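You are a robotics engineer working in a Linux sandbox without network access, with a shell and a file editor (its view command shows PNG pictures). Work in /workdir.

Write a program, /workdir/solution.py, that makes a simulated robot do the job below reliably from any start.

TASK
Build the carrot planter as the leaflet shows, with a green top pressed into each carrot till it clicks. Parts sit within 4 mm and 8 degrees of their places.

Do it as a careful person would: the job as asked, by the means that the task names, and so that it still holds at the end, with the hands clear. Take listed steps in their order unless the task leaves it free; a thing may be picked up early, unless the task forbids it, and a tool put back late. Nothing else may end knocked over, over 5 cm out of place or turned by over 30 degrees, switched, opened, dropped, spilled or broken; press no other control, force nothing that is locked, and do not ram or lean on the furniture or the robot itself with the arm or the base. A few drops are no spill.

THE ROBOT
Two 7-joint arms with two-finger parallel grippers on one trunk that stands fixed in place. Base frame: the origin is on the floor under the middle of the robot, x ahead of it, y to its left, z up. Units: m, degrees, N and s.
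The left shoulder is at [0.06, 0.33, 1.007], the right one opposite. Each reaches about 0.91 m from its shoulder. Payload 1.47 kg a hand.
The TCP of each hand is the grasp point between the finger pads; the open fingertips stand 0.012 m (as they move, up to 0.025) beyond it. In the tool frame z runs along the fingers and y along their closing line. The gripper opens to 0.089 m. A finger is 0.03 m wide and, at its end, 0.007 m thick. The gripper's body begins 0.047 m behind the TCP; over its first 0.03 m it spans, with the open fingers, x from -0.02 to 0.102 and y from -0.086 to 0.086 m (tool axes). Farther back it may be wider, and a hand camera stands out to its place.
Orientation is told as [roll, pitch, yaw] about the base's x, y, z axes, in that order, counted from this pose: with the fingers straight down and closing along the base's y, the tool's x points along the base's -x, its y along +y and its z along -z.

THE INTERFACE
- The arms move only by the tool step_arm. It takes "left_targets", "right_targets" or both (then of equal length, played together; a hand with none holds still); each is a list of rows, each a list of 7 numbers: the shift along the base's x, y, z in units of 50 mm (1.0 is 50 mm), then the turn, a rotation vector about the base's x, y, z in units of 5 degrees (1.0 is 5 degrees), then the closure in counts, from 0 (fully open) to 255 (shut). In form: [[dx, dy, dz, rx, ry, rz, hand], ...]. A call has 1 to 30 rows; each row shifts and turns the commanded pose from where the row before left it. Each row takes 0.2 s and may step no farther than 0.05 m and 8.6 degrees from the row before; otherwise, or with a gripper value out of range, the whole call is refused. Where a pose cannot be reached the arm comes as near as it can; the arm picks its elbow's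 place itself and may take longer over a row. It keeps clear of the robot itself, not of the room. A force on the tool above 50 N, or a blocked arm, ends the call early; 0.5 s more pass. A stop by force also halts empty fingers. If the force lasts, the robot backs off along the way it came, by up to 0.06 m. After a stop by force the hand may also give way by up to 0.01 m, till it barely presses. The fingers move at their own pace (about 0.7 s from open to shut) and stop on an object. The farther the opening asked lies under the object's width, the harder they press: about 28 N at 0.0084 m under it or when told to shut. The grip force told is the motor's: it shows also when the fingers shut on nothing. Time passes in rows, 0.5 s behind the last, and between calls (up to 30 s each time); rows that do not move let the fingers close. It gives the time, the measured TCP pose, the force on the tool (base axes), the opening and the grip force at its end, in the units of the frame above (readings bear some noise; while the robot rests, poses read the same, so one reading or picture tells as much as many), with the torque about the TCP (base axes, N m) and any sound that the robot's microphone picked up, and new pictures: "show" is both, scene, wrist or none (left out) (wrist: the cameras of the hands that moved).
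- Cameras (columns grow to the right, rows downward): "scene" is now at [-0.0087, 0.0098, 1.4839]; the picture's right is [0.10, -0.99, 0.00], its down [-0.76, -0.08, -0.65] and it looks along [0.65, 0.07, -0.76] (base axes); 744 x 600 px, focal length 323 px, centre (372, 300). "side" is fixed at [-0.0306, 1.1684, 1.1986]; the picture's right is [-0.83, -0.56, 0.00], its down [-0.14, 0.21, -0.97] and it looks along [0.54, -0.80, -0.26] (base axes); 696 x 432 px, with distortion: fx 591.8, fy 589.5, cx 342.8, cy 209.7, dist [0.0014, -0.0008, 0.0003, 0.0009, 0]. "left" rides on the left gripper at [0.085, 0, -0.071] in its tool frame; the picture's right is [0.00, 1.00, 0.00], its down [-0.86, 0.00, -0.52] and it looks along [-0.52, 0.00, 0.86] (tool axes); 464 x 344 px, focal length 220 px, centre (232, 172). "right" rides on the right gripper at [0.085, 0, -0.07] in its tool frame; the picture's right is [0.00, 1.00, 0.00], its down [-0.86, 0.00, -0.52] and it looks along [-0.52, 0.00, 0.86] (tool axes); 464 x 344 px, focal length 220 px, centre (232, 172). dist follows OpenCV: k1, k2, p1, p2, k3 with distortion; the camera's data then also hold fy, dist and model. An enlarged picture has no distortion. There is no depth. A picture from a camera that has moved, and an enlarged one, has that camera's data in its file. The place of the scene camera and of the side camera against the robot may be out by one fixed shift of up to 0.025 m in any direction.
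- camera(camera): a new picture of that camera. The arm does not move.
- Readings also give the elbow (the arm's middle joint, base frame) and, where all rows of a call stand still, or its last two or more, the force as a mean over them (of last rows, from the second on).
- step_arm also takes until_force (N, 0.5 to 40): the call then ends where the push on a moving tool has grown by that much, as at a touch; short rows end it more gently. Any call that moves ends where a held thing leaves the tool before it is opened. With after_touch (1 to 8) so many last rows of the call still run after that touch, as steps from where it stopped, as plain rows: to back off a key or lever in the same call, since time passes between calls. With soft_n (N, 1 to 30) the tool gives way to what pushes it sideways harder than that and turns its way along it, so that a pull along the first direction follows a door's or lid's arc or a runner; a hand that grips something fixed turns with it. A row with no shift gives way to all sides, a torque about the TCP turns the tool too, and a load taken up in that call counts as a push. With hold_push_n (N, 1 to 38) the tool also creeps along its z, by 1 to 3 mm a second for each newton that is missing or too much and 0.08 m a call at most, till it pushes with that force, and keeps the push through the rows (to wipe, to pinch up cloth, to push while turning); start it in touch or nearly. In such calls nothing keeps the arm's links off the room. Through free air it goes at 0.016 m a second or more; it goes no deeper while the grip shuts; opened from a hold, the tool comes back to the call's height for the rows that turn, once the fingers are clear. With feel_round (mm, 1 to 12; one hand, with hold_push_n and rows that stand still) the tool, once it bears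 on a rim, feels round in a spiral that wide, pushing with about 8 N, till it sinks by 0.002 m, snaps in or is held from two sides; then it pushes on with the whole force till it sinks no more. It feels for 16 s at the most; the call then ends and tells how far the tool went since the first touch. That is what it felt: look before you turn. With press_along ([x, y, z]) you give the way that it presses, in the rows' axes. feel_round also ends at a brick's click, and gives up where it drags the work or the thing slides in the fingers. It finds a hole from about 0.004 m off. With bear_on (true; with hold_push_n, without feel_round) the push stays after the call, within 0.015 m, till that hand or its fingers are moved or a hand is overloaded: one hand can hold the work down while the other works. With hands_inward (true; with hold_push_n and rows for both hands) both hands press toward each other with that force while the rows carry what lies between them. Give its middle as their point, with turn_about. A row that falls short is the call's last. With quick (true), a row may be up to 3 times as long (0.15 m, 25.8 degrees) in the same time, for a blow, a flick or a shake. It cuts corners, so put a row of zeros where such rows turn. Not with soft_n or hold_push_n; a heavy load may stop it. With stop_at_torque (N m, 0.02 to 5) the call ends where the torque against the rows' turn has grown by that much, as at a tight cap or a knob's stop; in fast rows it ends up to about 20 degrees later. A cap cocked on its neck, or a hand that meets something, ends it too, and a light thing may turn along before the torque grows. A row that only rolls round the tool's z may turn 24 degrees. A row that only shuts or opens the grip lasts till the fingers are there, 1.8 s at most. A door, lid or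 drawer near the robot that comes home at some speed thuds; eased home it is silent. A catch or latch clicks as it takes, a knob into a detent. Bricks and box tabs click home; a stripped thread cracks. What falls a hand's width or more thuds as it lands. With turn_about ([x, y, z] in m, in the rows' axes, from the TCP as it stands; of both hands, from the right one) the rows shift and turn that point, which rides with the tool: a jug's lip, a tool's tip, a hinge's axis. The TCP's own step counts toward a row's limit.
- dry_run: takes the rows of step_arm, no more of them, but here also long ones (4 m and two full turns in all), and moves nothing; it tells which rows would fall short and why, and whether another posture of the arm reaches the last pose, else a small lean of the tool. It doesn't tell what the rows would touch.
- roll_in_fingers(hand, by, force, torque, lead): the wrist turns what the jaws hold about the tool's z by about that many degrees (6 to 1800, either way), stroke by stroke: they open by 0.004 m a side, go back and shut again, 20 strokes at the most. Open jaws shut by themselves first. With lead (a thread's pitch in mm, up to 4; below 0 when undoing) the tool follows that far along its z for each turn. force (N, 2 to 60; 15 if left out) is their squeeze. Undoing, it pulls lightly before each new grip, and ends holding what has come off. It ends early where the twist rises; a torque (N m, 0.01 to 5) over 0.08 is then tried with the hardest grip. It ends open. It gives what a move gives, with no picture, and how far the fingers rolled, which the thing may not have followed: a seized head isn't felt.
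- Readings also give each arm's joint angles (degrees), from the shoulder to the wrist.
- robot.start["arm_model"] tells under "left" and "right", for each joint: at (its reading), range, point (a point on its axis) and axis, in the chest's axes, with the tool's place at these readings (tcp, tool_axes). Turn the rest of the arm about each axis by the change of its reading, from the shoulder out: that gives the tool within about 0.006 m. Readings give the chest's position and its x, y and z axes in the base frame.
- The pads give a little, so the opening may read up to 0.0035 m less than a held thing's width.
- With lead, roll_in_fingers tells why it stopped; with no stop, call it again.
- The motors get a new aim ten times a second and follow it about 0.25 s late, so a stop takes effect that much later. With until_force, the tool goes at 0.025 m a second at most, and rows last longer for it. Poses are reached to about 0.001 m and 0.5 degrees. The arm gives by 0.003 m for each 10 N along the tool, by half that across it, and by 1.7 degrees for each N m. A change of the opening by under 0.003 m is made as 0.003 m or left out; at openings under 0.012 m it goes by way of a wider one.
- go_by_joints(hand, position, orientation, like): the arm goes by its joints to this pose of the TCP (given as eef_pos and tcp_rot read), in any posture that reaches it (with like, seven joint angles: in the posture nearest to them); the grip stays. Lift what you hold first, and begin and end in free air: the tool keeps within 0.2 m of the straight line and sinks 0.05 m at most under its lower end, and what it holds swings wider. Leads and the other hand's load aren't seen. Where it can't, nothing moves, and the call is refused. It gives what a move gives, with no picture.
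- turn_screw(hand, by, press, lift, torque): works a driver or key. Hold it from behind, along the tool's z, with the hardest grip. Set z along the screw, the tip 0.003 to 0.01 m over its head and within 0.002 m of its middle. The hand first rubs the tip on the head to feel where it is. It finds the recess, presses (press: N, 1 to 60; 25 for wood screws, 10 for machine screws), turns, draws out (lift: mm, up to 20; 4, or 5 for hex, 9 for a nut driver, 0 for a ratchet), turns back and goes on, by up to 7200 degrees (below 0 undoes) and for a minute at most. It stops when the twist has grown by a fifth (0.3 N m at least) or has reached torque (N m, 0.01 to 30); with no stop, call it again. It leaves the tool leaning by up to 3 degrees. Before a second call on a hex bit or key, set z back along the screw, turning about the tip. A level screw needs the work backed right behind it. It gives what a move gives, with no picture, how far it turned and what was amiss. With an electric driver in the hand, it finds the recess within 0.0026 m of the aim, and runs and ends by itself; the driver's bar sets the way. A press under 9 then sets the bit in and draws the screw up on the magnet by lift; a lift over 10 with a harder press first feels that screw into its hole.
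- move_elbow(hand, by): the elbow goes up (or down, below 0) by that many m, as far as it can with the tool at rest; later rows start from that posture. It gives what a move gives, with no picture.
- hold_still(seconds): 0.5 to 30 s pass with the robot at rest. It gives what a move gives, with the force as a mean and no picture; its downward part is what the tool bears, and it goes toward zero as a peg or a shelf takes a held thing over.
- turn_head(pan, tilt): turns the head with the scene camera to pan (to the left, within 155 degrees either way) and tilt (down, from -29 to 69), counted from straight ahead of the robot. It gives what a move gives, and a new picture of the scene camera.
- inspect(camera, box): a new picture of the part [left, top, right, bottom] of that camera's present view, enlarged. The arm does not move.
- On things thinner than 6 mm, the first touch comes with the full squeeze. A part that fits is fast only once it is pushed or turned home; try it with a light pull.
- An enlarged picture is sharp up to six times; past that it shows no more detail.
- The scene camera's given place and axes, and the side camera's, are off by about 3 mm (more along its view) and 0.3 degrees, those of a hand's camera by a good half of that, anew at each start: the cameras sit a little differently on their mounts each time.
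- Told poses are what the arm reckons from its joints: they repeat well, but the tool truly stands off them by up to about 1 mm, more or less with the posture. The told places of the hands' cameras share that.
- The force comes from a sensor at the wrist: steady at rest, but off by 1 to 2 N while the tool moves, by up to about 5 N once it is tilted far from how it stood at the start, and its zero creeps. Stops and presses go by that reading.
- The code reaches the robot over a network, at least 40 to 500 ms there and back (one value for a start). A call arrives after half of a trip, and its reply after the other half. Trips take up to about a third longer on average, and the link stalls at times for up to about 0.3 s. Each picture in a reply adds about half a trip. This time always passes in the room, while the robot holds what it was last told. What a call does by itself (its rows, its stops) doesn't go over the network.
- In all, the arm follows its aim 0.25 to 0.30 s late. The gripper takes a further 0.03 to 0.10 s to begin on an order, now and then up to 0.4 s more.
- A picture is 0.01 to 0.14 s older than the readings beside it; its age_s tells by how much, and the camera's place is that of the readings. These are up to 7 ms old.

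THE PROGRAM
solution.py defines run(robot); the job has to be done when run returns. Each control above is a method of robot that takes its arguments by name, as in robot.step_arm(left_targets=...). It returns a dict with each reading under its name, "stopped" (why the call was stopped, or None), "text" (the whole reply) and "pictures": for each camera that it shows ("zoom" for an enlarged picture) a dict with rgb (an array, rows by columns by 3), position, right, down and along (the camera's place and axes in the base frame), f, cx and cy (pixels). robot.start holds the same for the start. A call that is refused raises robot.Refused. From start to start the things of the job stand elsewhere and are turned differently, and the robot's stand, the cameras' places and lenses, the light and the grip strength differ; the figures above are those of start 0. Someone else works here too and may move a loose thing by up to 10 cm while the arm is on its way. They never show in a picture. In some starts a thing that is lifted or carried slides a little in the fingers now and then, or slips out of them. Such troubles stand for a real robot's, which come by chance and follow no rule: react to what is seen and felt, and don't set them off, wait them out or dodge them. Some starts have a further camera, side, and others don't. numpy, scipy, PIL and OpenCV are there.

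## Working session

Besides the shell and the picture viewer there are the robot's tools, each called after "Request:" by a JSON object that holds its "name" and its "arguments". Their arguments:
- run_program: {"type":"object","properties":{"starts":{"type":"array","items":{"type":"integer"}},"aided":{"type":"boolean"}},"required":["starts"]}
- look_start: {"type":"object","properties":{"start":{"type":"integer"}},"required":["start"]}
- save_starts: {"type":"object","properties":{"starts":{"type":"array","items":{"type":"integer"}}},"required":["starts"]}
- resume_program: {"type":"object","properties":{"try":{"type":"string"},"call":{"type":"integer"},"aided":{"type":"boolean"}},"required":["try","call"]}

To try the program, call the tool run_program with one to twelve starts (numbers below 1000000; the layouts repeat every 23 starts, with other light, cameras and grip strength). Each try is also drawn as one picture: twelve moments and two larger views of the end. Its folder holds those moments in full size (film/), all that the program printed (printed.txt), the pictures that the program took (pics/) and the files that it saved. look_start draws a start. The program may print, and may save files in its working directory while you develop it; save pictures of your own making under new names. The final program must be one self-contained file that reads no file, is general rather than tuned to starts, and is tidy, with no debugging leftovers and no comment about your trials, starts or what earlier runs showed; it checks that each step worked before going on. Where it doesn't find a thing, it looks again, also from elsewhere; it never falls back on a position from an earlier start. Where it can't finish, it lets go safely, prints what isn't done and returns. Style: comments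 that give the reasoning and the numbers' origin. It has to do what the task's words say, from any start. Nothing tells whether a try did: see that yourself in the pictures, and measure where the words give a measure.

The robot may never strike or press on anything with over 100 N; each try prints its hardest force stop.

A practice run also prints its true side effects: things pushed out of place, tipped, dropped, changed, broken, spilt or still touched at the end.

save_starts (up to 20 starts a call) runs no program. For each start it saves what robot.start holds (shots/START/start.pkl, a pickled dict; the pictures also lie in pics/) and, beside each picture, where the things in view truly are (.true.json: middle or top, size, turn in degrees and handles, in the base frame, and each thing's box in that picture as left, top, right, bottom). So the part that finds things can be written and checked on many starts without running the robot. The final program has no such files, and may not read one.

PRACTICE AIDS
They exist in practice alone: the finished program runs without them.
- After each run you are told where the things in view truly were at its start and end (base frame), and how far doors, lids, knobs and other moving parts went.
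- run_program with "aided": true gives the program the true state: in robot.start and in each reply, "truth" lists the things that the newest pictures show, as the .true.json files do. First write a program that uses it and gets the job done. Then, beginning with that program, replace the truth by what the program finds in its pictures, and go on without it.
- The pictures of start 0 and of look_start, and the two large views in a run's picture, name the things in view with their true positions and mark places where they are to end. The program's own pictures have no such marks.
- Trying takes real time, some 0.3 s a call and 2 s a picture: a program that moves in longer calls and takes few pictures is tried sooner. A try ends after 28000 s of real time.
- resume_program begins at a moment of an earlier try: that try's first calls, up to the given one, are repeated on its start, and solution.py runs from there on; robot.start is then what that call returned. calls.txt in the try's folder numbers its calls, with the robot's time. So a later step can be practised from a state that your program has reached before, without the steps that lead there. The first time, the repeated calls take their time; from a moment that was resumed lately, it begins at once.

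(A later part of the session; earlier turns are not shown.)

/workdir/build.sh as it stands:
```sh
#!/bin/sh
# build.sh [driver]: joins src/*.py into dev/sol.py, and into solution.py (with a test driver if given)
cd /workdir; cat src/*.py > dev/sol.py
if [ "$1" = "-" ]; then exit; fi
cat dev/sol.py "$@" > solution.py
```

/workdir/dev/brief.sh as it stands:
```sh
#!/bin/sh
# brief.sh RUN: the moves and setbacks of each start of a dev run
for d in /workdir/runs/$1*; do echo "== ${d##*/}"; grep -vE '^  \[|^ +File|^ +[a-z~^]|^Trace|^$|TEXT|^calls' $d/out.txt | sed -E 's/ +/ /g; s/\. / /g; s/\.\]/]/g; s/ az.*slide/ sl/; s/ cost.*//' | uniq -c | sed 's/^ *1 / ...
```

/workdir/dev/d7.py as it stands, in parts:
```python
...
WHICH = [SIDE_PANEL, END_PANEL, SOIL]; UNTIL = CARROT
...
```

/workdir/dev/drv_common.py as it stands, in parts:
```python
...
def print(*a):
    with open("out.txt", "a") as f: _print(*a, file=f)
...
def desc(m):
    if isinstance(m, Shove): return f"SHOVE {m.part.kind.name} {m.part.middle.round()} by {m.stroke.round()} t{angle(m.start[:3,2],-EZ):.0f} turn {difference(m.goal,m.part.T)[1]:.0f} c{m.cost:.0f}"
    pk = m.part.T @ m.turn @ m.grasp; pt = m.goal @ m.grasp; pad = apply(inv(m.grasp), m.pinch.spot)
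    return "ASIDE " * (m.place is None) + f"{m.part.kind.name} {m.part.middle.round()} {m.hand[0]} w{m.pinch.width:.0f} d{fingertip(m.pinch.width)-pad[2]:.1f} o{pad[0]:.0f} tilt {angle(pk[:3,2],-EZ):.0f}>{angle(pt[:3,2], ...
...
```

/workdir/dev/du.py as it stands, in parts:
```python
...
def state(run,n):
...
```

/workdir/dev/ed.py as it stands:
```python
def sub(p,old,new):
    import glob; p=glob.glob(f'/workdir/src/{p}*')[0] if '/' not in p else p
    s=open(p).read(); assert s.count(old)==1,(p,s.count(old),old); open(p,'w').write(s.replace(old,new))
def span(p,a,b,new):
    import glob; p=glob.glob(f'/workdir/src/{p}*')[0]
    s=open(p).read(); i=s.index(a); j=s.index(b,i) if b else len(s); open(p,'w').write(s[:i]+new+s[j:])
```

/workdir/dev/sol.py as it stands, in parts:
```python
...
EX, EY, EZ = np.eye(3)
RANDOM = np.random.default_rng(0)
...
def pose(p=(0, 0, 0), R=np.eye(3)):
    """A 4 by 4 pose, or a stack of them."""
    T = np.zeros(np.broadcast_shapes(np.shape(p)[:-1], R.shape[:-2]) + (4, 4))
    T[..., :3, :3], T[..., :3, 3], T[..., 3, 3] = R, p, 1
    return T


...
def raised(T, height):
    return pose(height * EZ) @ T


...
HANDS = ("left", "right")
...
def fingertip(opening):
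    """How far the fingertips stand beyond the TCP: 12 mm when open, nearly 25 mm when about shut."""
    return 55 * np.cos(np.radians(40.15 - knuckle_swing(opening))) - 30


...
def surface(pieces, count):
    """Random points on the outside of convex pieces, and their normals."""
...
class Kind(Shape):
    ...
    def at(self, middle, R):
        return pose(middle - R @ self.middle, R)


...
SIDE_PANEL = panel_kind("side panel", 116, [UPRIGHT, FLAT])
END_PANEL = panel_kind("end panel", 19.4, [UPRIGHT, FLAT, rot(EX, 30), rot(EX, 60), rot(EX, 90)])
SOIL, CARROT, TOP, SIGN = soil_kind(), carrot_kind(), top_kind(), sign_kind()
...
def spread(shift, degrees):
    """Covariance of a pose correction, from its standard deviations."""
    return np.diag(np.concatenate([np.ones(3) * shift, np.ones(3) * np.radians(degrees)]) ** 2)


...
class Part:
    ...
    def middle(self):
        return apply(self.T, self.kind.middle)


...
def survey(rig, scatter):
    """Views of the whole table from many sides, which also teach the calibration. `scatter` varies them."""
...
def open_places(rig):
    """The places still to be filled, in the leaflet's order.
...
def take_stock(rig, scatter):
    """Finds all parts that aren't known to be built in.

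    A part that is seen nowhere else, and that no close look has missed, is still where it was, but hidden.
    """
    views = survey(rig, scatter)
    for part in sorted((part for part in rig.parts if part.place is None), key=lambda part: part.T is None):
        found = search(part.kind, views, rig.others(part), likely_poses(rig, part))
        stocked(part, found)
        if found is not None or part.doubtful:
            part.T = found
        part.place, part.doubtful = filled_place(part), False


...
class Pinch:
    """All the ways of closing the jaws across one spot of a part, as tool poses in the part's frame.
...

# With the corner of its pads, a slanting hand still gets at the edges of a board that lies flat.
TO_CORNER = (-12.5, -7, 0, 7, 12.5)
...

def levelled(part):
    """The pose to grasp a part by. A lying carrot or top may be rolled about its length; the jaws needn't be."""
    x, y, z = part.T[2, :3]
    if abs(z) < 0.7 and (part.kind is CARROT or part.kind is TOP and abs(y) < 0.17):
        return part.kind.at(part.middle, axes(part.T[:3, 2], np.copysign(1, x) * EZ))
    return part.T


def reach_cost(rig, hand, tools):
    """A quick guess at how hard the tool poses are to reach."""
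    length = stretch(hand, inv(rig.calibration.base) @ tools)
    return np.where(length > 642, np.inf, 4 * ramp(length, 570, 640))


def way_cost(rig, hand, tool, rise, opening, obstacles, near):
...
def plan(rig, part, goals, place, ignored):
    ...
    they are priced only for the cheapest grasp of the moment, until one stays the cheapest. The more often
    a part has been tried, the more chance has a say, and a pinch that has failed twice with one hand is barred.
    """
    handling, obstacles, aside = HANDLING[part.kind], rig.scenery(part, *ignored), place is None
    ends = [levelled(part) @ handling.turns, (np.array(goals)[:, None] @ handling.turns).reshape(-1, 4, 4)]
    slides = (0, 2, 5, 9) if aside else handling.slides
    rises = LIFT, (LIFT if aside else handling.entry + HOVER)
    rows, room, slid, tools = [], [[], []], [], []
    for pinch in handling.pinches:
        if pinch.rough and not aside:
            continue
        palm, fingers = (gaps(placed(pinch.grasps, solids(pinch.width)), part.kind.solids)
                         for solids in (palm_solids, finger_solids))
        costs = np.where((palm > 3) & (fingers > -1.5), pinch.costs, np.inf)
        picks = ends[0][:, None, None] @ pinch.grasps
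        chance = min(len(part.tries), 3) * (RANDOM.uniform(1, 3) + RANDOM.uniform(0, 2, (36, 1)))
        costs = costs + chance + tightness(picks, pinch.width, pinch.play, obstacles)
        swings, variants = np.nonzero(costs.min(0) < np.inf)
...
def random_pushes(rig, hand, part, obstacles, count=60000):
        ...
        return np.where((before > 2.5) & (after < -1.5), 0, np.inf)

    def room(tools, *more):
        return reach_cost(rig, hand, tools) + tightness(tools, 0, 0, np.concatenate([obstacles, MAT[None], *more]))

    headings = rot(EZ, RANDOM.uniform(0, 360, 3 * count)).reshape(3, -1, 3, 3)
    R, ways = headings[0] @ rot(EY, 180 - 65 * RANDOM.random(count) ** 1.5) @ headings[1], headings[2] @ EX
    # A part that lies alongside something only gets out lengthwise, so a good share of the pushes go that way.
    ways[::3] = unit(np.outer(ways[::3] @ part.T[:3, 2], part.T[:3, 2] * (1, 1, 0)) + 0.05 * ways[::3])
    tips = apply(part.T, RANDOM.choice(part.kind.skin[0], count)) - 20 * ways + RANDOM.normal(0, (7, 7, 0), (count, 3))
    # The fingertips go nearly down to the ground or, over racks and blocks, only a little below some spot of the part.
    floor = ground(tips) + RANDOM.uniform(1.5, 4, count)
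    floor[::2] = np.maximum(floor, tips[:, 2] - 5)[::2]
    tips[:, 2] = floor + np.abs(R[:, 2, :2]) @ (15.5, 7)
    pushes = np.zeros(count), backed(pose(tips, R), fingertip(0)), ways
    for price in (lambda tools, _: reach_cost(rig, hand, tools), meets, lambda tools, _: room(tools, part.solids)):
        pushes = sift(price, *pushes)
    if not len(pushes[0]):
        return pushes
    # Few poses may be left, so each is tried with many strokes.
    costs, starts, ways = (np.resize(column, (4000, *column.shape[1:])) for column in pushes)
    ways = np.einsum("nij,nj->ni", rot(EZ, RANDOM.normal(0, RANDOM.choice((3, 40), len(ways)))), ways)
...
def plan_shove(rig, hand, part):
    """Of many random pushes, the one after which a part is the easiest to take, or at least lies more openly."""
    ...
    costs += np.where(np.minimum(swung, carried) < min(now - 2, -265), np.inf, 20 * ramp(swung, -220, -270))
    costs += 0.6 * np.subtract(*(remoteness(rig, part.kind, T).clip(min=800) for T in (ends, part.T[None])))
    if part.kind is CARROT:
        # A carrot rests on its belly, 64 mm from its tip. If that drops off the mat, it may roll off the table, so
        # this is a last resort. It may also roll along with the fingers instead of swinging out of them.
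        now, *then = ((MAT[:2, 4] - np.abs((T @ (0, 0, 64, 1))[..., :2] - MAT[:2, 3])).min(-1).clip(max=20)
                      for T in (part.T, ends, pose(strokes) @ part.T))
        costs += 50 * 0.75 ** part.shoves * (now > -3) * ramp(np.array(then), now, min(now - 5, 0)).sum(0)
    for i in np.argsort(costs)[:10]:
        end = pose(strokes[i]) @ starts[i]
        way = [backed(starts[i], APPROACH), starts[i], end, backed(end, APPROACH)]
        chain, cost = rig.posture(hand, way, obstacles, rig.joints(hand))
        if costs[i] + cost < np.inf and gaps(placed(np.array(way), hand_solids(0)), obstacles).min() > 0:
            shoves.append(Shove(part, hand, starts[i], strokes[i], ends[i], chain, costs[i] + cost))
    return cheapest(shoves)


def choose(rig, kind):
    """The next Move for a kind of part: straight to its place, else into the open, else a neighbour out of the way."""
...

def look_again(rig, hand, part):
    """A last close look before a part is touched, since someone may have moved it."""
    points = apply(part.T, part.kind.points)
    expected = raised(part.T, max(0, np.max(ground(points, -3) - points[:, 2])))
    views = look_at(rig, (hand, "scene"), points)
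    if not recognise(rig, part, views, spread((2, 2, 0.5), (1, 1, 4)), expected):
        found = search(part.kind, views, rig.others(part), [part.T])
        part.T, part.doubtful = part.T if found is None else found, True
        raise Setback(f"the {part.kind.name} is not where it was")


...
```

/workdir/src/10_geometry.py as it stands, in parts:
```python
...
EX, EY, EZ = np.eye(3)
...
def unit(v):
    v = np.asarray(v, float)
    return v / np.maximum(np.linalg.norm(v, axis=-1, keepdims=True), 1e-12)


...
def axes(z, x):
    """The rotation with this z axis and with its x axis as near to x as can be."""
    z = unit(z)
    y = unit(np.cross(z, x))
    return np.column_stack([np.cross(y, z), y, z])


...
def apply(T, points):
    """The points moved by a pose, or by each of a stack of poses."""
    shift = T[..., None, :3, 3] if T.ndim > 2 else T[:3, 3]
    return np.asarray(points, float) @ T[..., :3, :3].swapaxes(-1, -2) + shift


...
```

```bash
cd /workdir; dev/brief.sh 052_start3 | sed -n '/soil/,$p'; dev/brief.sh 052_start0; dev/brief.sh 052_start1/ ; dev/brief.sh 052_start6;  dev/brief.sh 052_start11
```

```text
517 soil board [-202 -0 16] l w58 d8.0 o0 tilt 0>0 sl 0
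LET GO soil board [-142 -6 111]
Setback: let go
557 soil board [-143 -5 14] l w58 d3.0 o0 tilt 3>0 sl 0
REFUSED 570 the soil board has left the fingers
Setback: the soil board has left the fingers
RuntimeError: limit
== 052_start0
34 side panel [-92 -0 28] l w6 d13.0 o0 tilt 1>0 sl 0
REFUSED 46 the side panel has left the fingers
Setback: the side panel has left the fingers
73 side panel [-138 0 28] l w6 d13.0 o0 tilt 0>0 sl 0
LET GO side panel [-49 4 142]
Setback: let go
114 side panel [-91 1 27] l w6 d13.0 o0 tilt 10>10 sl 0
148 SHOVE side panel [-57 -8 19] by [ 17 -14 0] t1 turn 1 c41 267.0
158 SHOVE side panel [-55 -8 19] by [-21 7 0] t1 turn 2 c42 312.4
172 SHOVE side panel [-59 -7 19] by [21 2 0] t2 turn 3 c41 364.3
182 SHOVE side panel [-52 -7 14] by [-23 4 0] t4 turn 0 c38 408.8
192 SHOVE side panel [-57 -6 18] by [-30 0 0] t1 turn 0 c41 453.4
202 SHOVE side panel [-58 -6 19] by [-17 15 0] t1 turn 0 c41 499.0
212 SHOVE side panel [-60 -5 20] by [24 1 0] t7 turn 3 c42 544.5
222 SHOVE side panel [-56 -5 19] by [ 21 -12 0] t5 turn 4 c41 589.6
232 SHOVE side panel [-55 -5 18] by [-18 -11 0] t4 turn 2 c41 633.8
242 SHOVE side panel [-59 -6 19] by [23 8 0] t2 turn 2 c42 679.9
252 SHOVE side panel [-56 -6 19] by [-20 2 0] t3 turn 2 c41 726.1
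262 SHOVE side panel [-58 -6 18] by [-37 15 0] t4 turn 0 c42 770.8
272 SHOVE side panel [-59 -5 18] by [-25 -1 0] t3 turn 0 c41 814.5
282 SHOVE side panel [-59 -5 20] by [-30 -19 0] t0 turn 2 c41 859.5
292 SHOVE side panel [-58 -5 18] by [-18 -11 0] t1 turn 0 c41 904.0
302 SHOVE side panel [-57 -5 16] by [-32 15 0] t1 turn 0 c41 949.5
313 SHOVE side panel [-56 -5 17] by [-20 -17 0] t2 turn 1 c41 996.1
323 SHOVE side panel [-57 -6 17] by [22 2 0] t3 turn 2 c42 1041.4
333 SHOVE side panel [-56 -6 17] by [-22 4 0] t3 turn 1 c41 1086.4
343 SHOVE side panel [-57 -5 17] by [-20 -9 0] t4 turn 0 c42 1130.8
354 ASIDE carrot [-100 166 13] l w26 d6.0 o0 tilt 16>5 sl 0
      5 Setback: no side panel is seen that can be taken
RuntimeError: limit
== calls.txt
== film
== film.png
== log.pkl
== out.txt
== pics
== printed.txt
== solution.py
== states.pkl
== 052_start6
37 side panel [-92 -0 27] l w6 d13.0 o0 tilt 0>0 sl 0
70 side panel [-137 -0 28] l w6 d13.0 o0 tilt 2>0 sl 0
LET GO side panel [-43 19 139]
Setback: let go
111 SHOVE side panel [-75 19 16] by [-77 17 0] t0 turn 0 c20 183.2
122 SHOVE side panel [-77 19 13] by [-28 -83 0] t22 turn 9 c26 237.9
134 SHOVE side panel [-83 -55 15] by [-51 26 0] t4 turn 14 c19 295.6
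145 SHOVE side panel [-86 -45 15] by [-66 31 0] t2 turn 16 c14 347.2
155 side panel [-88 -35 13] r w54 d2.0 o12 tilt 20>90 sl 52
Setback: the side panel isn't seen in its place
219 side panel [-26 21 87] l w6 d13.0 o0 tilt 5>10 sl 0
249 end panel [-130 330 28] l w6 d5.0 o-0 tilt 10>10 sl 29
LET GO end panel [-41 2 172]
Setback: let go
291 end panel [-130 250 27] r w6 d5.0 o0 tilt 10>10 sl 29
332 end panel [-127 9 14] r w39 d2.0 o-12 tilt 47>40 sl 34
358 soil board [-202 -0 16] l w58 d8.0 o0 tilt 0>0 sl 0
LET GO soil board [-37 9 121]
Setback: let go
406 soil board [-40 9 65] l w58 d8.0 o0 tilt 38>0 sl 0
RuntimeError: all in
== 052_start11
33 side panel [-92 -0 27] l w6 d13.0 o0 tilt 1>0 sl 0
64 side panel [-138 -0 28] l w6 d13.0 o0 tilt 1>0 sl 0
LET GO side panel [-85 5 128]
Setback: let go
102 side panel [-108 5 13] l w54 d2.0 o0 tilt 4>90 sl 52
Setback: the jaws haven't closed well on the side panel
142 SHOVE side panel [-82 2 13] by [ 3 -101 0] t31 turn 4 c27 261.8
154 side panel [-91 -84 15] r w54 d2.0 o7 tilt 20>90 sl 52
187 end panel [-130 330 28] l w6 d5.0 o0 tilt 1>0 sl 26
LET GO end panel [-35 45 175]
Setback: let go
231 end panel [-130 250 27] l w6 d5.0 o0 tilt 0>0 sl 26
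261 ASIDE end panel [-61 97 18] l w54 d2.0 o0 tilt 12>0 sl 0
278 ASIDE end panel [-194 181 5] l w54 d2.0 o-7 tilt 9>0 sl 0
294 end panel [-195 181 3] l w39 d2.0 o-12 tilt 0>90 sl 29
324 soil board [-202 -0 16] l w58 d8.0 o0 tilt 0>0 sl 0
LET GO soil board [-70 8 133]
Setback: let go
368 soil board [-70 9 55] l w58 d8.0 o0 tilt 24>0 sl 0
RuntimeError: all ingrep: /workdir/runs/052_start1/calls.txt/out.txt: Not a directory
grep: /workdir/runs/052_start1/film/out.txt: No such file or directory
grep: /workdir/runs/052_start1/film.png/out.txt: Not a directory
grep: /workdir/runs/052_start1/log.pkl/out.txt: Not a directory
grep: /workdir/runs/052_start1/out.txt/out.txt: Not a directory
grep: /workdir/runs/052_start1/pics/out.txt: No such file or directory
grep: /workdir/runs/052_start1/printed.txt/out.txt: Not a directory
grep: /workdir/runs/052_start1/solution.py/out.txt: Not a directory
grep: /workdir/runs/052_start1/states.pkl/out.txt: Not a directory
```

```bash
cd /workdir && sed -i 's#/workdir/runs/$1\*#/workdir/runs/$1#' dev/brief.sh; dev/brief.sh 052_start1; grep -E "ENTER" runs/052_start1/out.txt | cut -c1-60 | tr '\n' ';'; cat dev/vpics.py; python dev/vpics.py 052_start0 150 172 500 3
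```

```text
== 052_start1
33 side panel [-92 -0 27] l w6 d13.0 o-0 tilt 10>10 sl 0
LET GO side panel [-77 -4 131]
Setback: let go
73 side panel [-138 -0 27] l w6 d13.0 o-0 tilt 10>10 sl 0
101 SHOVE side panel [-56 -3 21] by [20 2 0] t1 turn 0 c42 197.3
112 SHOVE side panel [-55 -3 19] by [28 0 0] t1 turn 1 c42 246.0
125 SHOVE side panel [-55 -3 19] by [ 28 -10 0] t2 turn 3 c41 299.3
135 SHOVE side panel [-55 -3 19] by [-51 79 0] t10 turn 3 c40 345.0
146 SHOVE side panel [-59 0 19] by [20 1 0] t0 turn 0 c41 396.4
156 SHOVE side panel [-55 0 19] by [21 -2 0] t4 turn 1 c42 442.5
167 SHOVE side panel [-55 0 18] by [-30 58 0] t8 turn 2 c41 492.3
178 SHOVE side panel [-58 3 18] by [22 0 0] t0 turn 1 c41 545.8
189 SHOVE side panel [-56 3 18] by [18 10 0] t1 turn 1 c41 596.1
199 SHOVE side panel [-55 3 17] by [-47 64 0] t17 turn 2 c41 642.1
213 SHOVE side panel [-59 7 19] by [-52 20 0] t6 turn 1 c41 696.2
223 SHOVE side panel [-89 7 12] by [ 13 -77 0] t0 turn 7 c26 744.7
235 SHOVE side panel [-84 -61 14] by [-31 23 0] t5 turn 8 c17 800.9
245 ASIDE side panel [-85 -44 13] r w54 d2.0 o-7 tilt 0>0 sl 0
Setback: the jaws haven't closed well on the side panel
289 side panel [-73 -43 27] l w6 d13.0 o0 tilt 5>0 sl 0
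320 end panel [-132 251 27] r w6 d5.0 o-0 tilt 31>30 sl 29
LET GO end panel [-30 13 164]
Setback: let go
370 end panel [-130 330 28] l w6 d5.0 o-0 tilt 40>40 sl 29
399 ASIDE end panel [-84 79 13] r w54 d2.0 o0 tilt 2>0 sl 0
423 end panel [-193 -200 2] l w39 d2.0 o-7 tilt 1>90 sl 34
456 soil board [-203 1 15] l w58 d8.0 o0 tilt 20>20 sl 0
LET GO soil board [-187 -0 73]
Setback: let go
495 soil board [-186 0 15] l w58 d3.0 o-0 tilt 0>0 sl 0
RuntimeError: all in
  [94] ENTER True [0. 0.] -5.3 -0.6;  [313] ENTER True [0. 0.] -3.89 0.4;  [393] ENTER True [0. 0.] -4.63 0.2;  [451] ENTER True [0. 0.] -4.02 -0.0;  [523] ENTER True [0. 0.] -4.36 0.4;import sys,pickle,cv2,numpy as np
run,a,b=sys.argv[1],int(sys.argv[2]),int(sys.argv[3]); w=int(sys.argv[4]) if len(sys.argv)>4 else 330; cols=int(sys.argv[5]) if len(sys.argv)>5 else 3
LOG,V=pickle.load(open(f'/workdir/runs/{run}/log.pkl','rb'))
ims=[cv2.putText(cv2.resize(cv2.imdecode(np.frombuffer(v['picture']['rgb'],np.uint8),1),(w,w*3//4),interpolation=cv2.INTER_AREA),f"{v['n']} {v['camera']}",(4,16),0,0.5,(0,0,255),2) for v in V if a<=v['n']<=b]
print(len(ims))
ims+=[0*ims[0]]*(-len(ims)%cols)
cv2.imwrite('/tmp/m.png',np.vstack([np.hstack(ims[i:i+cols]) for i in range(0,len(ims),cols)]))
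8
```

View /tmp/m.png

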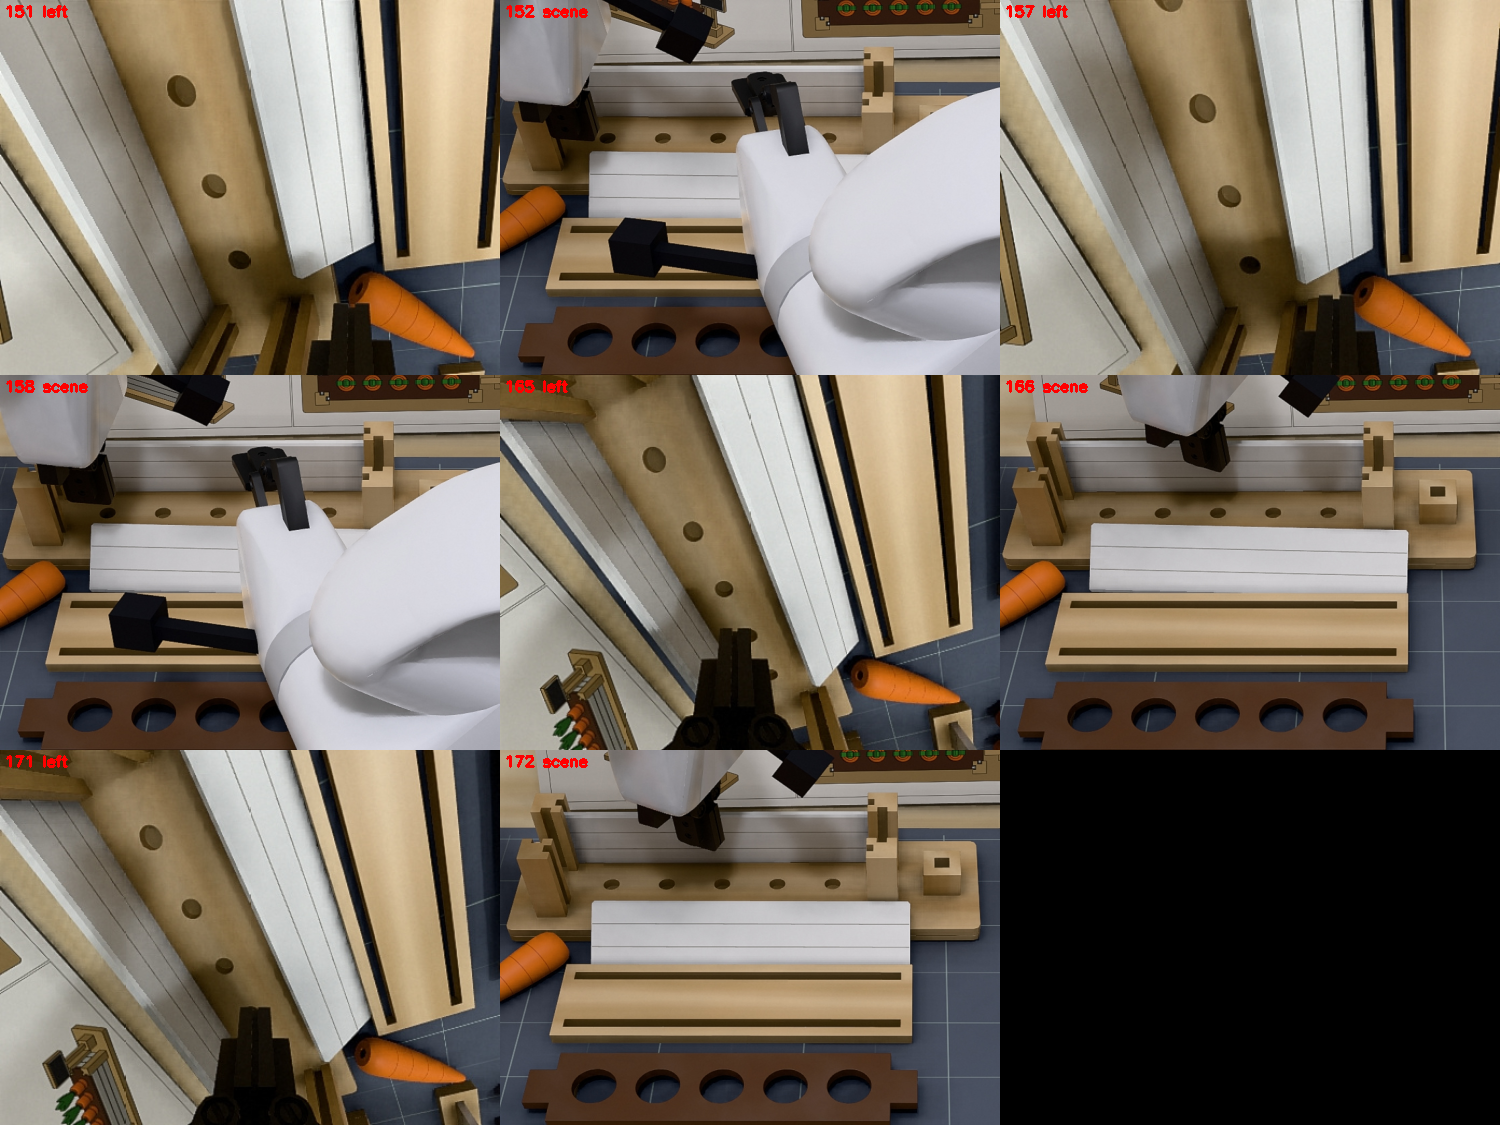

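```bash
cd /workdir/dev && cat > c78.py <<'E'
# when does the sign's true place change?
import pickle,sys,glob,numpy as np
for r in sys.argv[1:]:
    L=pickle.load(open(f'/workdir/runs/{r}/log.pkl','rb'))[0]; last=None
    for i,l in enumerate(L):
        t=l[2].get('truth') or []
        for x in (t['things'] if isinstance(t,dict) else t):
            if x['name']=='planter frame':
                c=np.array(x['centre'])*1000
                if last is not None and np.abs(c-last).max()>0.9: print(r,i+1,c-last,{k:v for k,v in x.items() if k in('turn','yaw','turned')})
                last=c
E
python c78.py 052_start1 052_start0 052_start6 031_start53 037_start40 037_start13 037_start22; python calls.py 052_start1 252 262 | cut -c1-230
```

```text
253 step r t864.4 at [ -95.1 -150.4 63.5] n5 ask [ -3.4 0.5 -23.8] [-0.4 -2.6 -0. ] got [ -4. 0.2 -23.5] [-0.5 -2.6 0.1] until=8 F[-0.2 0.1 0.5] o64.0
254 step r t865.8 at [ -95.1 -150.3 54.6] n2 ask [ 0.3 -0. -8. ] [0. 0. 0.] got [ 0. 0.1 -8.9] [0. 0. 0.] until=8 F[-0.2 0.2 0.4] o64.0
255 step r t869.3 at [ -93.9 -150.5 33.2] n14 ask [ 0.9 -0.1 -22. ] [0. 0. 0.] got [ 1.2 -0.1 -21.4] [ 0. 0.1 -0. ] until=2.5 F[ 0.1 -0. 0.6] o64.0
256 step r t870.8 at [ -84.7 -151.1 44.2] n1 ask [0. 0. 0.] [0. 0. 0.] got [ 9.2 -0.7 11. ] [ 0.3 -2. -0.7] F[ 8.9 -0.1 9.8] o6.0
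257 step r t872.8 at [ -84.6 -151.2 44.2] n1 ask [0. 0. 0.] [0. 0. 0.] got [ 0.1 -0.1 0. ] [-0.1 0. -0.1] F[-0.1 0.3 0.4] o63.6
258 step l t873.9 at [-76. 69.3 90. ] n1 ask [0. 0. 0.] [0. 0. 0.] got [0. 0. 0.] [0. 0. 0.] F[-0.2 0. 0.3] o6.0
259 step r t877.4 at [ -88.9 -151.1 99.5] n14 ask [ 4.9 -0.7 65.7] [ 0.2 -1.9 -0.7] got [-4.2 0.1 55.3] [ 0.1 -0.1 0.1] until=15 F[0. 0.3 0.3] o63.6
260 go_b r t879.8 at [-369.1 -321. 585.7] q [ -2. -40. 1. 95. 1. 100. 89.] dq 1.6 F[0.1 0.9 0.9] o63.6
261 step l t881.3 at [-75.9 69.5 90. ] n1 ask [0. 0. 0.] [0. 0. 0.] got [ 0.1 0.3 -0. ] [0. 0. 0.] F[-0.5 0. 0.3] o88.8
262 go_b l t883.4 at [-117.4 88.2 145.7] q [ 14. 16. 17. 113. -30. 45. 87.] dq 1.5 F[-1.4 -0.1 -0.1] o88.8
```

```bash
cd /workdir && for d in runs/051_*; do cp $d/printed.txt $d/out.txt; done; for d in runs/05[12]_*; do grep -A6 -E '^[0-9]+ .*side panel.* w54' $d/out.txt | grep -E 'w54|seen|short|gripped|lifted' | sed -E 's/ +/ /g; s/side panel//; s/moved.*err/err/' | cut -c1-110 | sed "s/^/${d##*start} /"; done
```

```text
10 153  [-86. -60. 15.] r w54 d6.0 o-12 tilt 3>90 az0 slide 52 cost 44.7 318.5
10  [162] seen 2v 94/100  [-112.8 -62.3 16.2] tilt 93.5 share 0.82 err [ 0.41 -0.24 0.26] 90
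10  [165] short by [ 0.3 0.6 -0.7] [1. 0.2 2.7] [ 0. -1.4 -1. ]
10  [166] gripped 54.5 54 [-1. -1. 5.2]
10  [167] lifted 54.5
7 133  [-66. 3. 17.] l w54 d2.0 o0 tilt 6>90 az0 slide 52 cost 43.7 236.3
7  [137] seen 2v 84/106  [-93.3 3.5 15.3] tilt 84.5 share 0.86 err [ 0.33 -0.14 1.5 ] 81
7  [140] short by [-0.1 -0. 0.4] [ 0.3 0.1 -0.2] [0. 0. 0.]
7  [141] gripped 53.6 54 [-0.1 0.3 -0.5]
7  [142] lifted 53.6
1 245 ASIDE  [-85. -44. 13.] r w54 d2.0 o-7 tilt 0>0 az110 slide 0 cost 21.4 850.3
1  [252] seen 2v 90/91  [-59.1 -45.8 14.5] tilt 92.3 share 0.85 err [-1.97 0.45 0.2 ] 90
1  [255] short by [0.1 0.2 0.1] [ 0.1 -0. 0.6] [0. 0. 0.]
1  [256] gripped 6.0 54 [ 8.9 -0.1 9.8]
11 102  [-108. 5. 13.] l w54 d2.0 o0 tilt 4>90 az0 slide 52 cost 46.3 177.4
11  [109] seen 2v 70/103  [-80.5 3. 14.5] tilt 94.0 share 0.83 err [ 0.17 0.18 -1.2 ] 90
11  [112] short by [ 0.1 0.3 -0.5] [ 0.1 -0.2 -0.1] [ 0. 0. -1.]
11  [113] gripped 0.0 54 [-3.7 0.9 11.9]
11 154  [-91. -84. 15.] r w54 d2.0 o7 tilt 20>90 az20 slide 52 cost 45.4 318.5
11  [160] seen 2v 89/91  [-63.6 -87. 12.6] tilt 86.5 share 0.80 err [ 0.75 -1.11 0.65] 90
11  [163] short by [-0.2 -0.3 0.3] [-0.3 -0. 0.3] [0. 0. 0.]
11  [164] gripped 54.0 54 [-0.3 -0. 0.1]
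11  [165] lifted 54.0
4 111  [-90. -1. 14.] l w54 d2.0 o0 tilt 11>90 az10 slide 52 cost 46.2 197.6
4  [119] seen 2v 86/90  [-63.3 -1.5 13.1] tilt 89.5 share 0.94 err [-0.35 0. 0.28] 90
4  [122] short by [ 0.1 -0.2 -0. ] [ 0.1 -0.1 0.2] [ 0. 0. -1.]
4  [123] gripped 54.0 54 [-1.6 1. 3.9]
4  [124] lifted 54.0
6 155  [-88. -35. 13.] r w54 d2.0 o12 tilt 20>90 az-20 slide 52 cost 49.2 397.4
6  [160] seen 2v 79/85  [-114.4 -33.5 13.4] tilt 89.8 share 0.89 err [-0.32 0.28 0.58] 90
6  [163] short by [-0.3 0. 0.6] [ 0.7 -0.4 0.6] [ 0. -1.4 0. ]
6  [164] gripped 54.0 54 [ 0.6 -0.2 0.6]
6  [165] lifted 54.0
```

```bash
cd /workdir/dev && cat > e88.py <<'E'
from ed import *
sub('60','''    ways[::3] = unit(np.outer(ways[::3] @ part.T[:3, 2], part.T[:3, 2] * (1, 1, 0)) + 0.05 * ways[::3])
''','''    length = part.T[:3, np.ptp(part.kind.corners, axis=0).argmax()]
    ways[::3] = unit(np.outer(ways[::3] @ length, length * (1, 1, 0)) + 0.05 * ways[::3])
''')
span('60','def levelled','def reach_cost','''def levelled(part):
    """The pose to grasp a part by. A lying carrot or top may be rolled about its length; the jaws needn't be.

    A panel that lies flat may seem to slope by up to 4 degrees, which would take one finger over its edge.
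    """
    x, y, z = part.T[2, :3]
    if abs(z) < 0.7 and (part.kind is CARROT or part.kind is TOP and abs(y) < 0.17):
        return part.kind.at(part.middle, axes(part.T[:3, 2], np.copysign(1, x) * EZ))
    if np.hypot(y, z) < 0.08 and part.kind in (SIDE_PANEL, END_PANEL):
        return part.kind.at(part.middle, axes(part.T[:3, 2] * (1, 1, 0), x * EZ))
    return part.T


''')
E
python e88.py && ../build.sh - && grep -n "def axes" -A8 ../src/10_geometry.py; cat > c79.py <<'E'
from du import *
exec(open('drv_common.py').read().split('def desc')[1].split('STATES')[0].join(['def desc','']))
for a in sys.argv[1:]:
    r,n=a.split(':'); rig=state(r,int(n)); kind=open_places(rig)[0][0]
    p=[p for p in rig.parts if p.kind is kind and p.place is None][0]
    print(r,p.middle.round(),p.T[:3,2].round(2),p.T[:3,1].round(2))
    for i in range(3):
        t=time.time(); m=choose(rig,kind); print('  ',m and desc(m),m and apply(m.goal,kind.middle).round(),f'{time.time()-t:.0f}s',flush=True)
E
timeout 580 python c79.py 052_start0:148 052_start1:101
```

```text
37:def axes(z, x):
38-    """The rotation with this z axis and with its x axis as near to x as can be."""
39-    z = unit(z)
40-    y = unit(np.cross(z, x))
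41-    return np.column_stack([np.cross(y, z), y, z])
42-
43-
44-def pose(p=(0, 0, 0), R=np.eye(3)):
45-    """A 4 by 4 pose, or a stack of them."""
052_start0 [-57.  -8.  19.] [-0.75  0.01 -0.67] [-0.02 -1.   -0.  ]
   SHOVE side panel [-57.  -8.  19.] by [-21.   5.   0.] t4 turn 2 c42 [-58.  -8.  19.] 34s
   SHOVE side panel [-57.  -8.  19.] by [-21. -13.   0.] t3 turn 1 c41 [-62. -10.  19.] 34s
   SHOVE side panel [-57.  -8.  19.] by [-21. -10.   0.] t0 turn 2 c41 [-59.  -8.  19.] 34s
052_start1 [-56.  -3.  21.] [-0.75  0.01 -0.66] [-0.02 -1.    0.  ]
   SHOVE side panel [-56.  -3.  21.] by [21.  1.  0.] t4 turn 2 c42 [-54.  -4.  21.] 30s
   SHOVE side panel [-56.  -3.  21.] by [21. -7.  0.] t7 turn 3 c42 [-52.  -5.  21.] 30s
   SHOVE side panel [-56.  -3.  21.] by [24.  6.  0.] t4 turn 1 c42 [-55.  -4.  21.] 30s
```

```bash
cd /workdir/dev && cat > c80.py <<'E'
from du import *
import sol,inspect
src=inspect.getsource(sol.plan_shove).replace("    for i in np.argsort(costs)[:10]:","    DBG.update(locals())\n    for i in np.argsort(costs)[:10]:")
DBG={}; sol.DBG=DBG; exec(src,vars(sol))
for a in sys.argv[1:]:
    r,n=a.split(':'); rig=state(r,int(n)); kind=open_places(rig)[0][0]
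    p=[p for p in rig.parts if p.kind is kind and p.place is None][0]
    for h in HANDS:
        sol.plan_shove(rig,h,p); d=types.SimpleNamespace(**DBG)
        lw=np.abs(unit(d.strokes)[:,1])>0.95; print(r,h,len(lw),lw.sum())
        for i in list(np.flatnonzero(lw)[np.argsort(-np.linalg.norm(d.strokes[lw],axis=1))][:6])+list(np.argsort(d.costs)[:2]):
            print('   tip',apply(d.starts[i],fingertip(0)*EZ).round(),'by',d.strokes[i].round(),'to',apply(d.ends[i],kind.middle).round(),d.jams[i],f'gain {d.gain[i]:.1f} ease {d.ease[i]:.0f} cost {d.costs[i]:.0f}')
E
timeout 580 python c80.py 052_start0:148 052_start1:101
```

```text
052_start0 left 200 9
   tip [ -52. -141.   27.] by [-14. 143.   0.] to [-57.  -1.  19.] False gain -0.3 ease 41 cost 52
   tip [ -71. -143.   15.] by [  6. 140.   0.] to [-48.  19.  19.] False gain -1.2 ease 44 cost 53
   tip [ -70. -137.   23.] by [ 37. 125.   0.] to [-52.  23.  19.] False gain -0.8 ease 43 cost 52
   tip [-53. 120.  26.] by [  13. -118.    0.] to [-57. -60.  19.] False gain -1.8 ease 46 cost 52
   tip [-53. 120.  26.] by [  27. -110.    0.] to [-62. -23.  19.] False gain -0.6 ease 42 cost 49
   tip [ -62. -132.   23.] by [  4. 110.   0.] to [-55.  -7.  19.] False gain -0.2 ease 41 cost 48
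   tip [-11.  23.  30.] by [-24.   1.   0.] to [-61.  -8.  19.] False gain 0.2 ease 39 cost 41
   tip [-75.  87.  23.] by [21.  2.  0.] to [-55.  -9.  19.] False gain 0.0 ease 40 cost 41
052_start0 right 200 10
   tip [ -64. -147.   18.] by [-24. 105.   0.] to [-56.  -6.  19.] False gain -0.1 ease 40 cost 48
   tip [-39. 123.  44.] by [  9. -71.   0.] to [-54. -18.  19.] False gain -1.0 ease 43 cost 52
   tip [ -60. -142.   24.] by [-15.  66.   0.] to [-56.  -6.  19.] False gain -0.1 ease 40 cost 45
   tip [ -53. -133.   30.] by [-1. 66.  0.] to [-56.  -8.  19.] False gain -0.2 ease 41 cost 47
   tip [ -64. -147.   18.] by [-11.  61.   0.] to [-56.  -1.  19.] False gain -0.3 ease 41 cost 48
   tip [ -62. -138.   17.] by [ 3. 51.  0.] to [-57.  20.  19.] False gain 0.0 ease 40 cost 48
   tip [ -74. -133.   22.] by [ 7. 19.  0.] to [-57.  -5.  19.] False gain 0.2 ease 39 cost 43
   tip [-74. -24.  28.] by [21. -1.  0.] to [-56.  -8.  19.] False gain -0.0 ease 40 cost 43
052_start1 left 200 3
   tip [ -49. -143.   28.] by [-14. 128.   0.] to [-56.  -3.  21.] False gain -0.1 ease 40 cost 50
   tip [-60. 129.  18.] by [  4. -55.   0.] to [-54.  -5.  21.] False gain 0.1 ease 40 cost 45
   tip [-51. 124.  30.] by [ 11. -36.   0.] to [-54.  -8.  21.] False gain 0.1 ease 40 cost 45
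   tip [-78.  76.  23.] by [38. 12.  0.] to [-52.  -4.  21.] False gain 0.1 ease 40 cost 42
   tip [-86.  41.  17.] by [20. 12.  0.] to [-55.  -2.  21.] False gain -0.0 ease 40 cost 42
052_start1 right 200 5
   tip [ -62. -133.   23.] by [ 12. 128.   0.] to [-51.  18.  21.] False gain -0.3 ease 41 cost 50
   tip [-50. 137.  28.] by [  10. -112.    0.] to [-55. -32.  21.] False gain -1.6 ease 45 cost 55
   tip [-61. 123.  26.] by [  8. -68.   0.] to [-54.  -4.  21.] False gain 0.1 ease 40 cost 47
   tip [-64. 124.  18.] by [ 12. -40.   0.] to [-54. -15.  21.] False gain -0.5 ease 41 cost 48
   tip [ -67. -134.   20.] by [ 1. 38.  0.] to [-56.  -2.  21.] False gain -0.2 ease 41 cost 45
   tip [-65.  30.  34.] by [21.  4.  0.] to [-55.  -3.  21.] False gain 0.0 ease 40 cost 42
   tip [-77.  40.  22.] by [ 17. -12.   0.] to [-53.  -6.  21.] False gain -0.1 ease 40 cost 42
```

```bash
cd /workdir/dev && cat > e89.py <<'E'
from ed import *
sub('60','''# With the corner of its pads,''','''# Jaws that close from wide open raise a leaning side panel about its foot. Their tips pass 3 mm over the base.
RAISING = [Pinch((0, y, 32), EX, 6, (13,), cost=abs(y) / 20, play=41, flat=True) for y in (0, 40)]
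# With the corner of its pads,''')
span('60','def levelled','def reach_cost','''def leans(part):
    """Whether a side panel stands with a long edge on the mat, too slanted for a finger to get under either face.

    Below 27 degrees, the pads' friction would keep it from being raised.
    """
    _, y, z = np.abs(part.T[2, :3])
    return part.kind is SIDE_PANEL and y < 0.05 and 0.47 < z < 0.85 and abs(part.middle[2] - 27 * z - 2) < 5


def levelled(part):
    """The pose to grasp a part by. A lying carrot or top may be rolled about its length; the jaws needn't be.

    A panel that lies flat may seem to slope by up to 4 degrees, which would take one finger over its edge. One
    that leans is grasped where it will stand once it is raised.
    """
    x, y, z = part.T[2, :3]
    if abs(z) < 0.7 and (part.kind is CARROT or part.kind is TOP and abs(y) < 0.17):
        return part.kind.at(part.middle, axes(part.T[:3, 2], np.copysign(1, x) * EZ))
    if np.hypot(y, z) < 0.08 and part.kind in (SIDE_PANEL, END_PANEL):
        return part.kind.at(part.middle, axes(part.T[:3, 2] * (1, 1, 0), x * EZ))
    if leans(part):
        return pose((part.middle - np.copysign(18, z) * part.T[:3, 2]) * (1, 1, 0), axes(EZ, part.T[:3, 0]))
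    return part.T


''')
sub('60','''    for pinch in handling.pinches:
        if pinch.rough and not aside:''','''    for pinch in RAISING if leans(part) else handling.pinches:
        if pinch.rough and not aside:''')
sub('60','''    tips = apply(part.T, RANDOM.choice(part.kind.skin[0], count)) - 20 * ways + RANDOM.normal(0, (7, 7, 0), (count, 3))
''','''    spots = apply(part.T, RANDOM.choice(part.kind.skin[0], count))
    # Half of these aim at its hind end, which is only a small share of a long part's surface.
    along = spots @ length
    spots[::6] += np.outer(np.where(ways @ length > 0, along.min(), along.max()) - along, length)[::6]
    tips = spots - 20 * ways + RANDOM.normal(0, (7, 7, 0), (count, 3))
''')
sub('60','''    floor[::2] = np.maximum(floor, tips[:, 2] - 5)[::2]
''','''    floor = np.where(RANDOM.random(count) < 0.5, floor, np.maximum(floor, tips[:, 2] - 5))
''')
sub('70','''    look_again(rig, hand, part)
    lying = levelled(part) @ move.turn
''','''    look_again(rig, hand, part)
    if leans(part) != (pinch in RAISING):
        return False
    lying = levelled(part) @ move.turn
''')
sub('55','''    views = survey(rig, scatter)
''','''    if scatter:
        # The mat lies loose on the table, so whatever went wrong may have shifted the whole kit a little.
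        rig.calibration.covariance[:6, :6] += spread((2, 2, 0), (0, 0, 0.4))
    views = survey(rig, scatter)
''')
E
python e89.py && ../build.sh - && timeout 580 python c79.py 052_start0:148 052_start1:101 052_start0:182 052_start0:302 052_start6:111 052_start6:122
```

```text
052_start0 [-57.  -8.  19.] [-0.75  0.01 -0.67] [-0.02 -1.   -0.  ]
   side panel [-57.  -8.  19.] l w6 d13.0 o0 tilt 132>0 az-90 slide 0 cost 2.9 [-26.  20.  43.] 0s
   side panel [-57.  -8.  19.] l w6 d13.0 o0 tilt 132>0 az-90 slide 0 cost 2.9 [-26.  20.  43.] 0s
   side panel [-57.  -8.  19.] l w6 d13.0 o0 tilt 132>0 az-90 slide 0 cost 2.9 [-26.  20.  43.] 0s
052_start1 [-56.  -3.  21.] [-0.75  0.01 -0.66] [-0.02 -1.    0.  ]
   side panel [-56.  -3.  21.] l w6 d13.0 o-0 tilt 130>10 az-90 slide 0 cost 2.5 [-26.  20.  43.] 0s
   side panel [-56.  -3.  21.] l w6 d13.0 o-0 tilt 130>10 az-90 slide 0 cost 2.5 [-26.  20.  43.] 0s
   side panel [-56.  -3.  21.] l w6 d13.0 o-0 tilt 130>10 az-90 slide 0 cost 2.5 [-26.  20.  43.] 0s
052_start0 [-52.  -7.  14.] [-0.81  0.02 -0.59] [-0.   -1.   -0.03]
   side panel [-52.  -7.  14.] l w6 d13.0 o0 tilt 126>0 az-90 slide 0 cost 3.3 [-26.  20.  43.] 0s
   side panel [-52.  -7.  14.] l w6 d13.0 o0 tilt 126>0 az-90 slide 0 cost 3.3 [-26.  20.  43.] 0s
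   side panel [-52.  -7.  14.] l w6 d13.0 o0 tilt 126>0 az-90 slide 0 cost 3.3 [-26.  20.  43.] 0s
052_start0 [-57.  -5.  16.] [-0.83 -0.   -0.55] [ 0. -1. -0.]
   side panel [-57.  -5.  16.] l w6 d13.0 o0 tilt 123>0 az-90 slide 0 cost 2.6 [-26.  20.  43.] 0s
   side panel [-57.  -5.  16.] l w6 d13.0 o0 tilt 123>0 az-90 slide 0 cost 2.6 [-26.  20.  43.] 0s
   side panel [-57.  -5.  16.] l w6 d13.0 o0 tilt 123>0 az-90 slide 0 cost 2.6 [-26.  20.  43.] 0s
052_start6 [-75.  19.  16.] [-0.99  0.   -0.15] [-0. -1.  0.]
   SHOVE side panel [-75.  19.  16.] by [-69.   7.   0.] t15 turn 1 c21 [-119.   32.   16.] 49s
   SHOVE side panel [-75.  19.  16.] by [   3. -104.    0.] t3 turn 7 c23 [-70. -59.  16.] 50s
   SHOVE side panel [-75.  19.  16.] by [  21. -106.    0.] t3 turn 13 c23 [-70. -61.  16.] 50s
052_start6 [-77.  19.  13.] [ 0.99  0.   -0.13] [-0.  1.  0.]
   SHOVE side panel [-77.  19.  13.] by [-40. -67.   0.] t10 turn 12 c20 [-94. -17.  13.] 51s
   SHOVE side panel [-77.  19.  13.] by [-35. -72.   0.] t3 turn 13 c19 [-98. -15.  13.] 52s
   SHOVE side panel [-77.  19.  13.] by [ -14. -128.    0.] t0 turn 13 c18 [-96. -27.  13.] 50s
```

```bash
cd /workdir; cat > /tmp/r.py <<'E'
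RESUME = ("052_start0", 148); WHICH = []; UNTIL = END_PANEL
E
./build.sh dev/drv_common.py dev/d7.py /tmp/r.py
```

```text
(no output)
```

Request:
{"name": "resume_program", "arguments": {"try": "052_start0", "call": 148, "aided": true}}

```text
start 0: the program ran to its end; ended at 267 s after 0 calls; force stops 0; side effects: none; picture: runs/053_start0/film.png
truly, at the start (base frame, m): long side panel middle [0.595, 0.117, 0.775], turned -90.0 degrees; short end panel middle [0.557, 0.367, 0.775], turned -90.0 degrees; long side panel middle [0.549, 0.117, 0.775], turned -90.0 degrees; short end panel middle [0.557, 0.447, 0.775], turned -90.0 degrees; soil board middle [0.485, 0.117, 0.764], turned -90.0 degrees; wooden carrot middle [0.702, 0.521, 0.76], turned -88.0 degrees; wooden carrot middle [0.844, 0.441, 0.752], turned -107.0 degrees; wooden carrot middle [0.476, 0.391, 0.76], turned 122.0 degrees; wooden carrot middle [0.477, 0.339, 0.76], turned 127.0 degrees; wooden carrot middle [0.587, 0.283, 0.76], turned 45.0 degrees; garden sign middle [0.731, -0.173, 0.811], turned -90.0 degrees; carrot top middle [0.767, -0.125, 0.753], turned 151.0 degrees; carrot top middle [0.687, -0.188, 0.754], turned -114.0 degrees; carrot top middle [0.758, -0.241, 0.754], turned -156.0 degrees; carrot top middle [0.537, -0.127, 0.754], turned -34.0 degrees; carrot top middle [0.535, -0.257, 0.754], turned -139.0 degrees
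truly, at the end (base frame, m): long side panel middle [0.713, 0.137, 0.791], turned 90.0 degrees; short end panel middle [0.557, 0.367, 0.775], turned -90.0 degrees; long side panel middle [0.63, 0.108, 0.767], turned -91.0 degrees; short end panel middle [0.557, 0.447, 0.775], turned -90.0 degrees; soil board middle [0.485, 0.117, 0.764], turned -90.0 degrees; wooden carrot middle [0.702, 0.521, 0.76], turned -88.0 degrees; wooden carrot middle [0.844, 0.441, 0.752], turned -107.0 degrees; wooden carrot middle [0.476, 0.391, 0.76], turned 122.0 degrees; wooden carrot middle [0.477, 0.339, 0.76], turned 127.0 degrees; wooden carrot middle [0.587, 0.283, 0.76], turned 45.0 degrees; garden sign middle [0.731, -0.173, 0.811], turned -90.0 degrees; carrot top middle [0.767, -0.125, 0.753], turned 151.0 degrees; carrot top middle [0.687, -0.188, 0.754], turned -114.0 degrees; carrot top middle [0.758, -0.241, 0.754], turned -156.0 degrees; carrot top middle [0.537, -0.127, 0.754], turned -34.0 degrees; carrot top middle [0.535, -0.257, 0.754], turned -139.0 degrees
```

```bash
cd /workdir && grep -vE '^ +File|^    |^Trace' runs/053_*/out.txt | cut -c1-170
```

```text
NameError: name 'AFTER' is not defined

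calls 148 real in calls 0 cpu 1
```

```bash
cd /workdir && echo "def AFTER(rig): pass" >> dev/d7.py; ./build.sh dev/drv_common.py dev/d7.py /tmp/r.py
```

```text
(no output)
```

Request:
{"name": "resume_program", "arguments": {"try": "052_start0", "call": 148, "aided": true}}

```text
start 0: the program ran to its end; ended at 321 s after 38 calls; force stops 0; side effects: none; picture: runs/054_start0/film.png
truly, at the start (base frame, m): long side panel middle [0.595, 0.117, 0.775], turned -90.0 degrees; short end panel middle [0.557, 0.367, 0.775], turned -90.0 degrees; long side panel middle [0.549, 0.117, 0.775], turned -90.0 degrees; short end panel middle [0.557, 0.447, 0.775], turned -90.0 degrees; soil board middle [0.485, 0.117, 0.764], turned -90.0 degrees; wooden carrot middle [0.702, 0.521, 0.76], turned -88.0 degrees; wooden carrot middle [0.844, 0.441, 0.752], turned -107.0 degrees; wooden carrot middle [0.476, 0.391, 0.76], turned 122.0 degrees; wooden carrot middle [0.477, 0.339, 0.76], turned 127.0 degrees; wooden carrot middle [0.587, 0.283, 0.76], turned 45.0 degrees; garden sign middle [0.731, -0.173, 0.811], turned -90.0 degrees; carrot top middle [0.767, -0.125, 0.753], turned 151.0 degrees; carrot top middle [0.687, -0.188, 0.754], turned -114.0 degrees; carrot top middle [0.758, -0.241, 0.754], turned -156.0 degrees; carrot top middle [0.537, -0.127, 0.754], turned -34.0 degrees; carrot top middle [0.535, -0.257, 0.754], turned -139.0 degrees
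truly, at the end (base frame, m): long side panel middle [0.713, 0.137, 0.791], turned 90.0 degrees; short end panel middle [0.557, 0.367, 0.775], turned -90.0 degrees; long side panel middle [0.66, 0.136, 0.791], turned -90.0 degrees; short end panel middle [0.557, 0.447, 0.775], turned -90.0 degrees; soil board middle [0.485, 0.117, 0.764], turned -90.0 degrees; wooden carrot middle [0.702, 0.521, 0.76], turned -88.0 degrees; wooden carrot middle [0.844, 0.441, 0.752], turned -107.0 degrees; wooden carrot middle [0.476, 0.391, 0.76], turned 122.0 degrees; wooden carrot middle [0.477, 0.339, 0.76], turned 127.0 degrees; wooden carrot middle [0.587, 0.283, 0.76], turned 45.0 degrees; garden sign middle [0.731, -0.173, 0.811], turned -90.0 degrees; carrot top middle [0.767, -0.125, 0.753], turned 151.0 degrees; carrot top middle [0.687, -0.188, 0.754], turned -114.0 degrees; carrot top middle [0.758, -0.241, 0.754], turned -156.0 degrees; carrot top middle [0.537, -0.127, 0.754], turned -34.0 degrees; carrot top middle [0.535, -0.257, 0.754], turned -139.0 degrees
```

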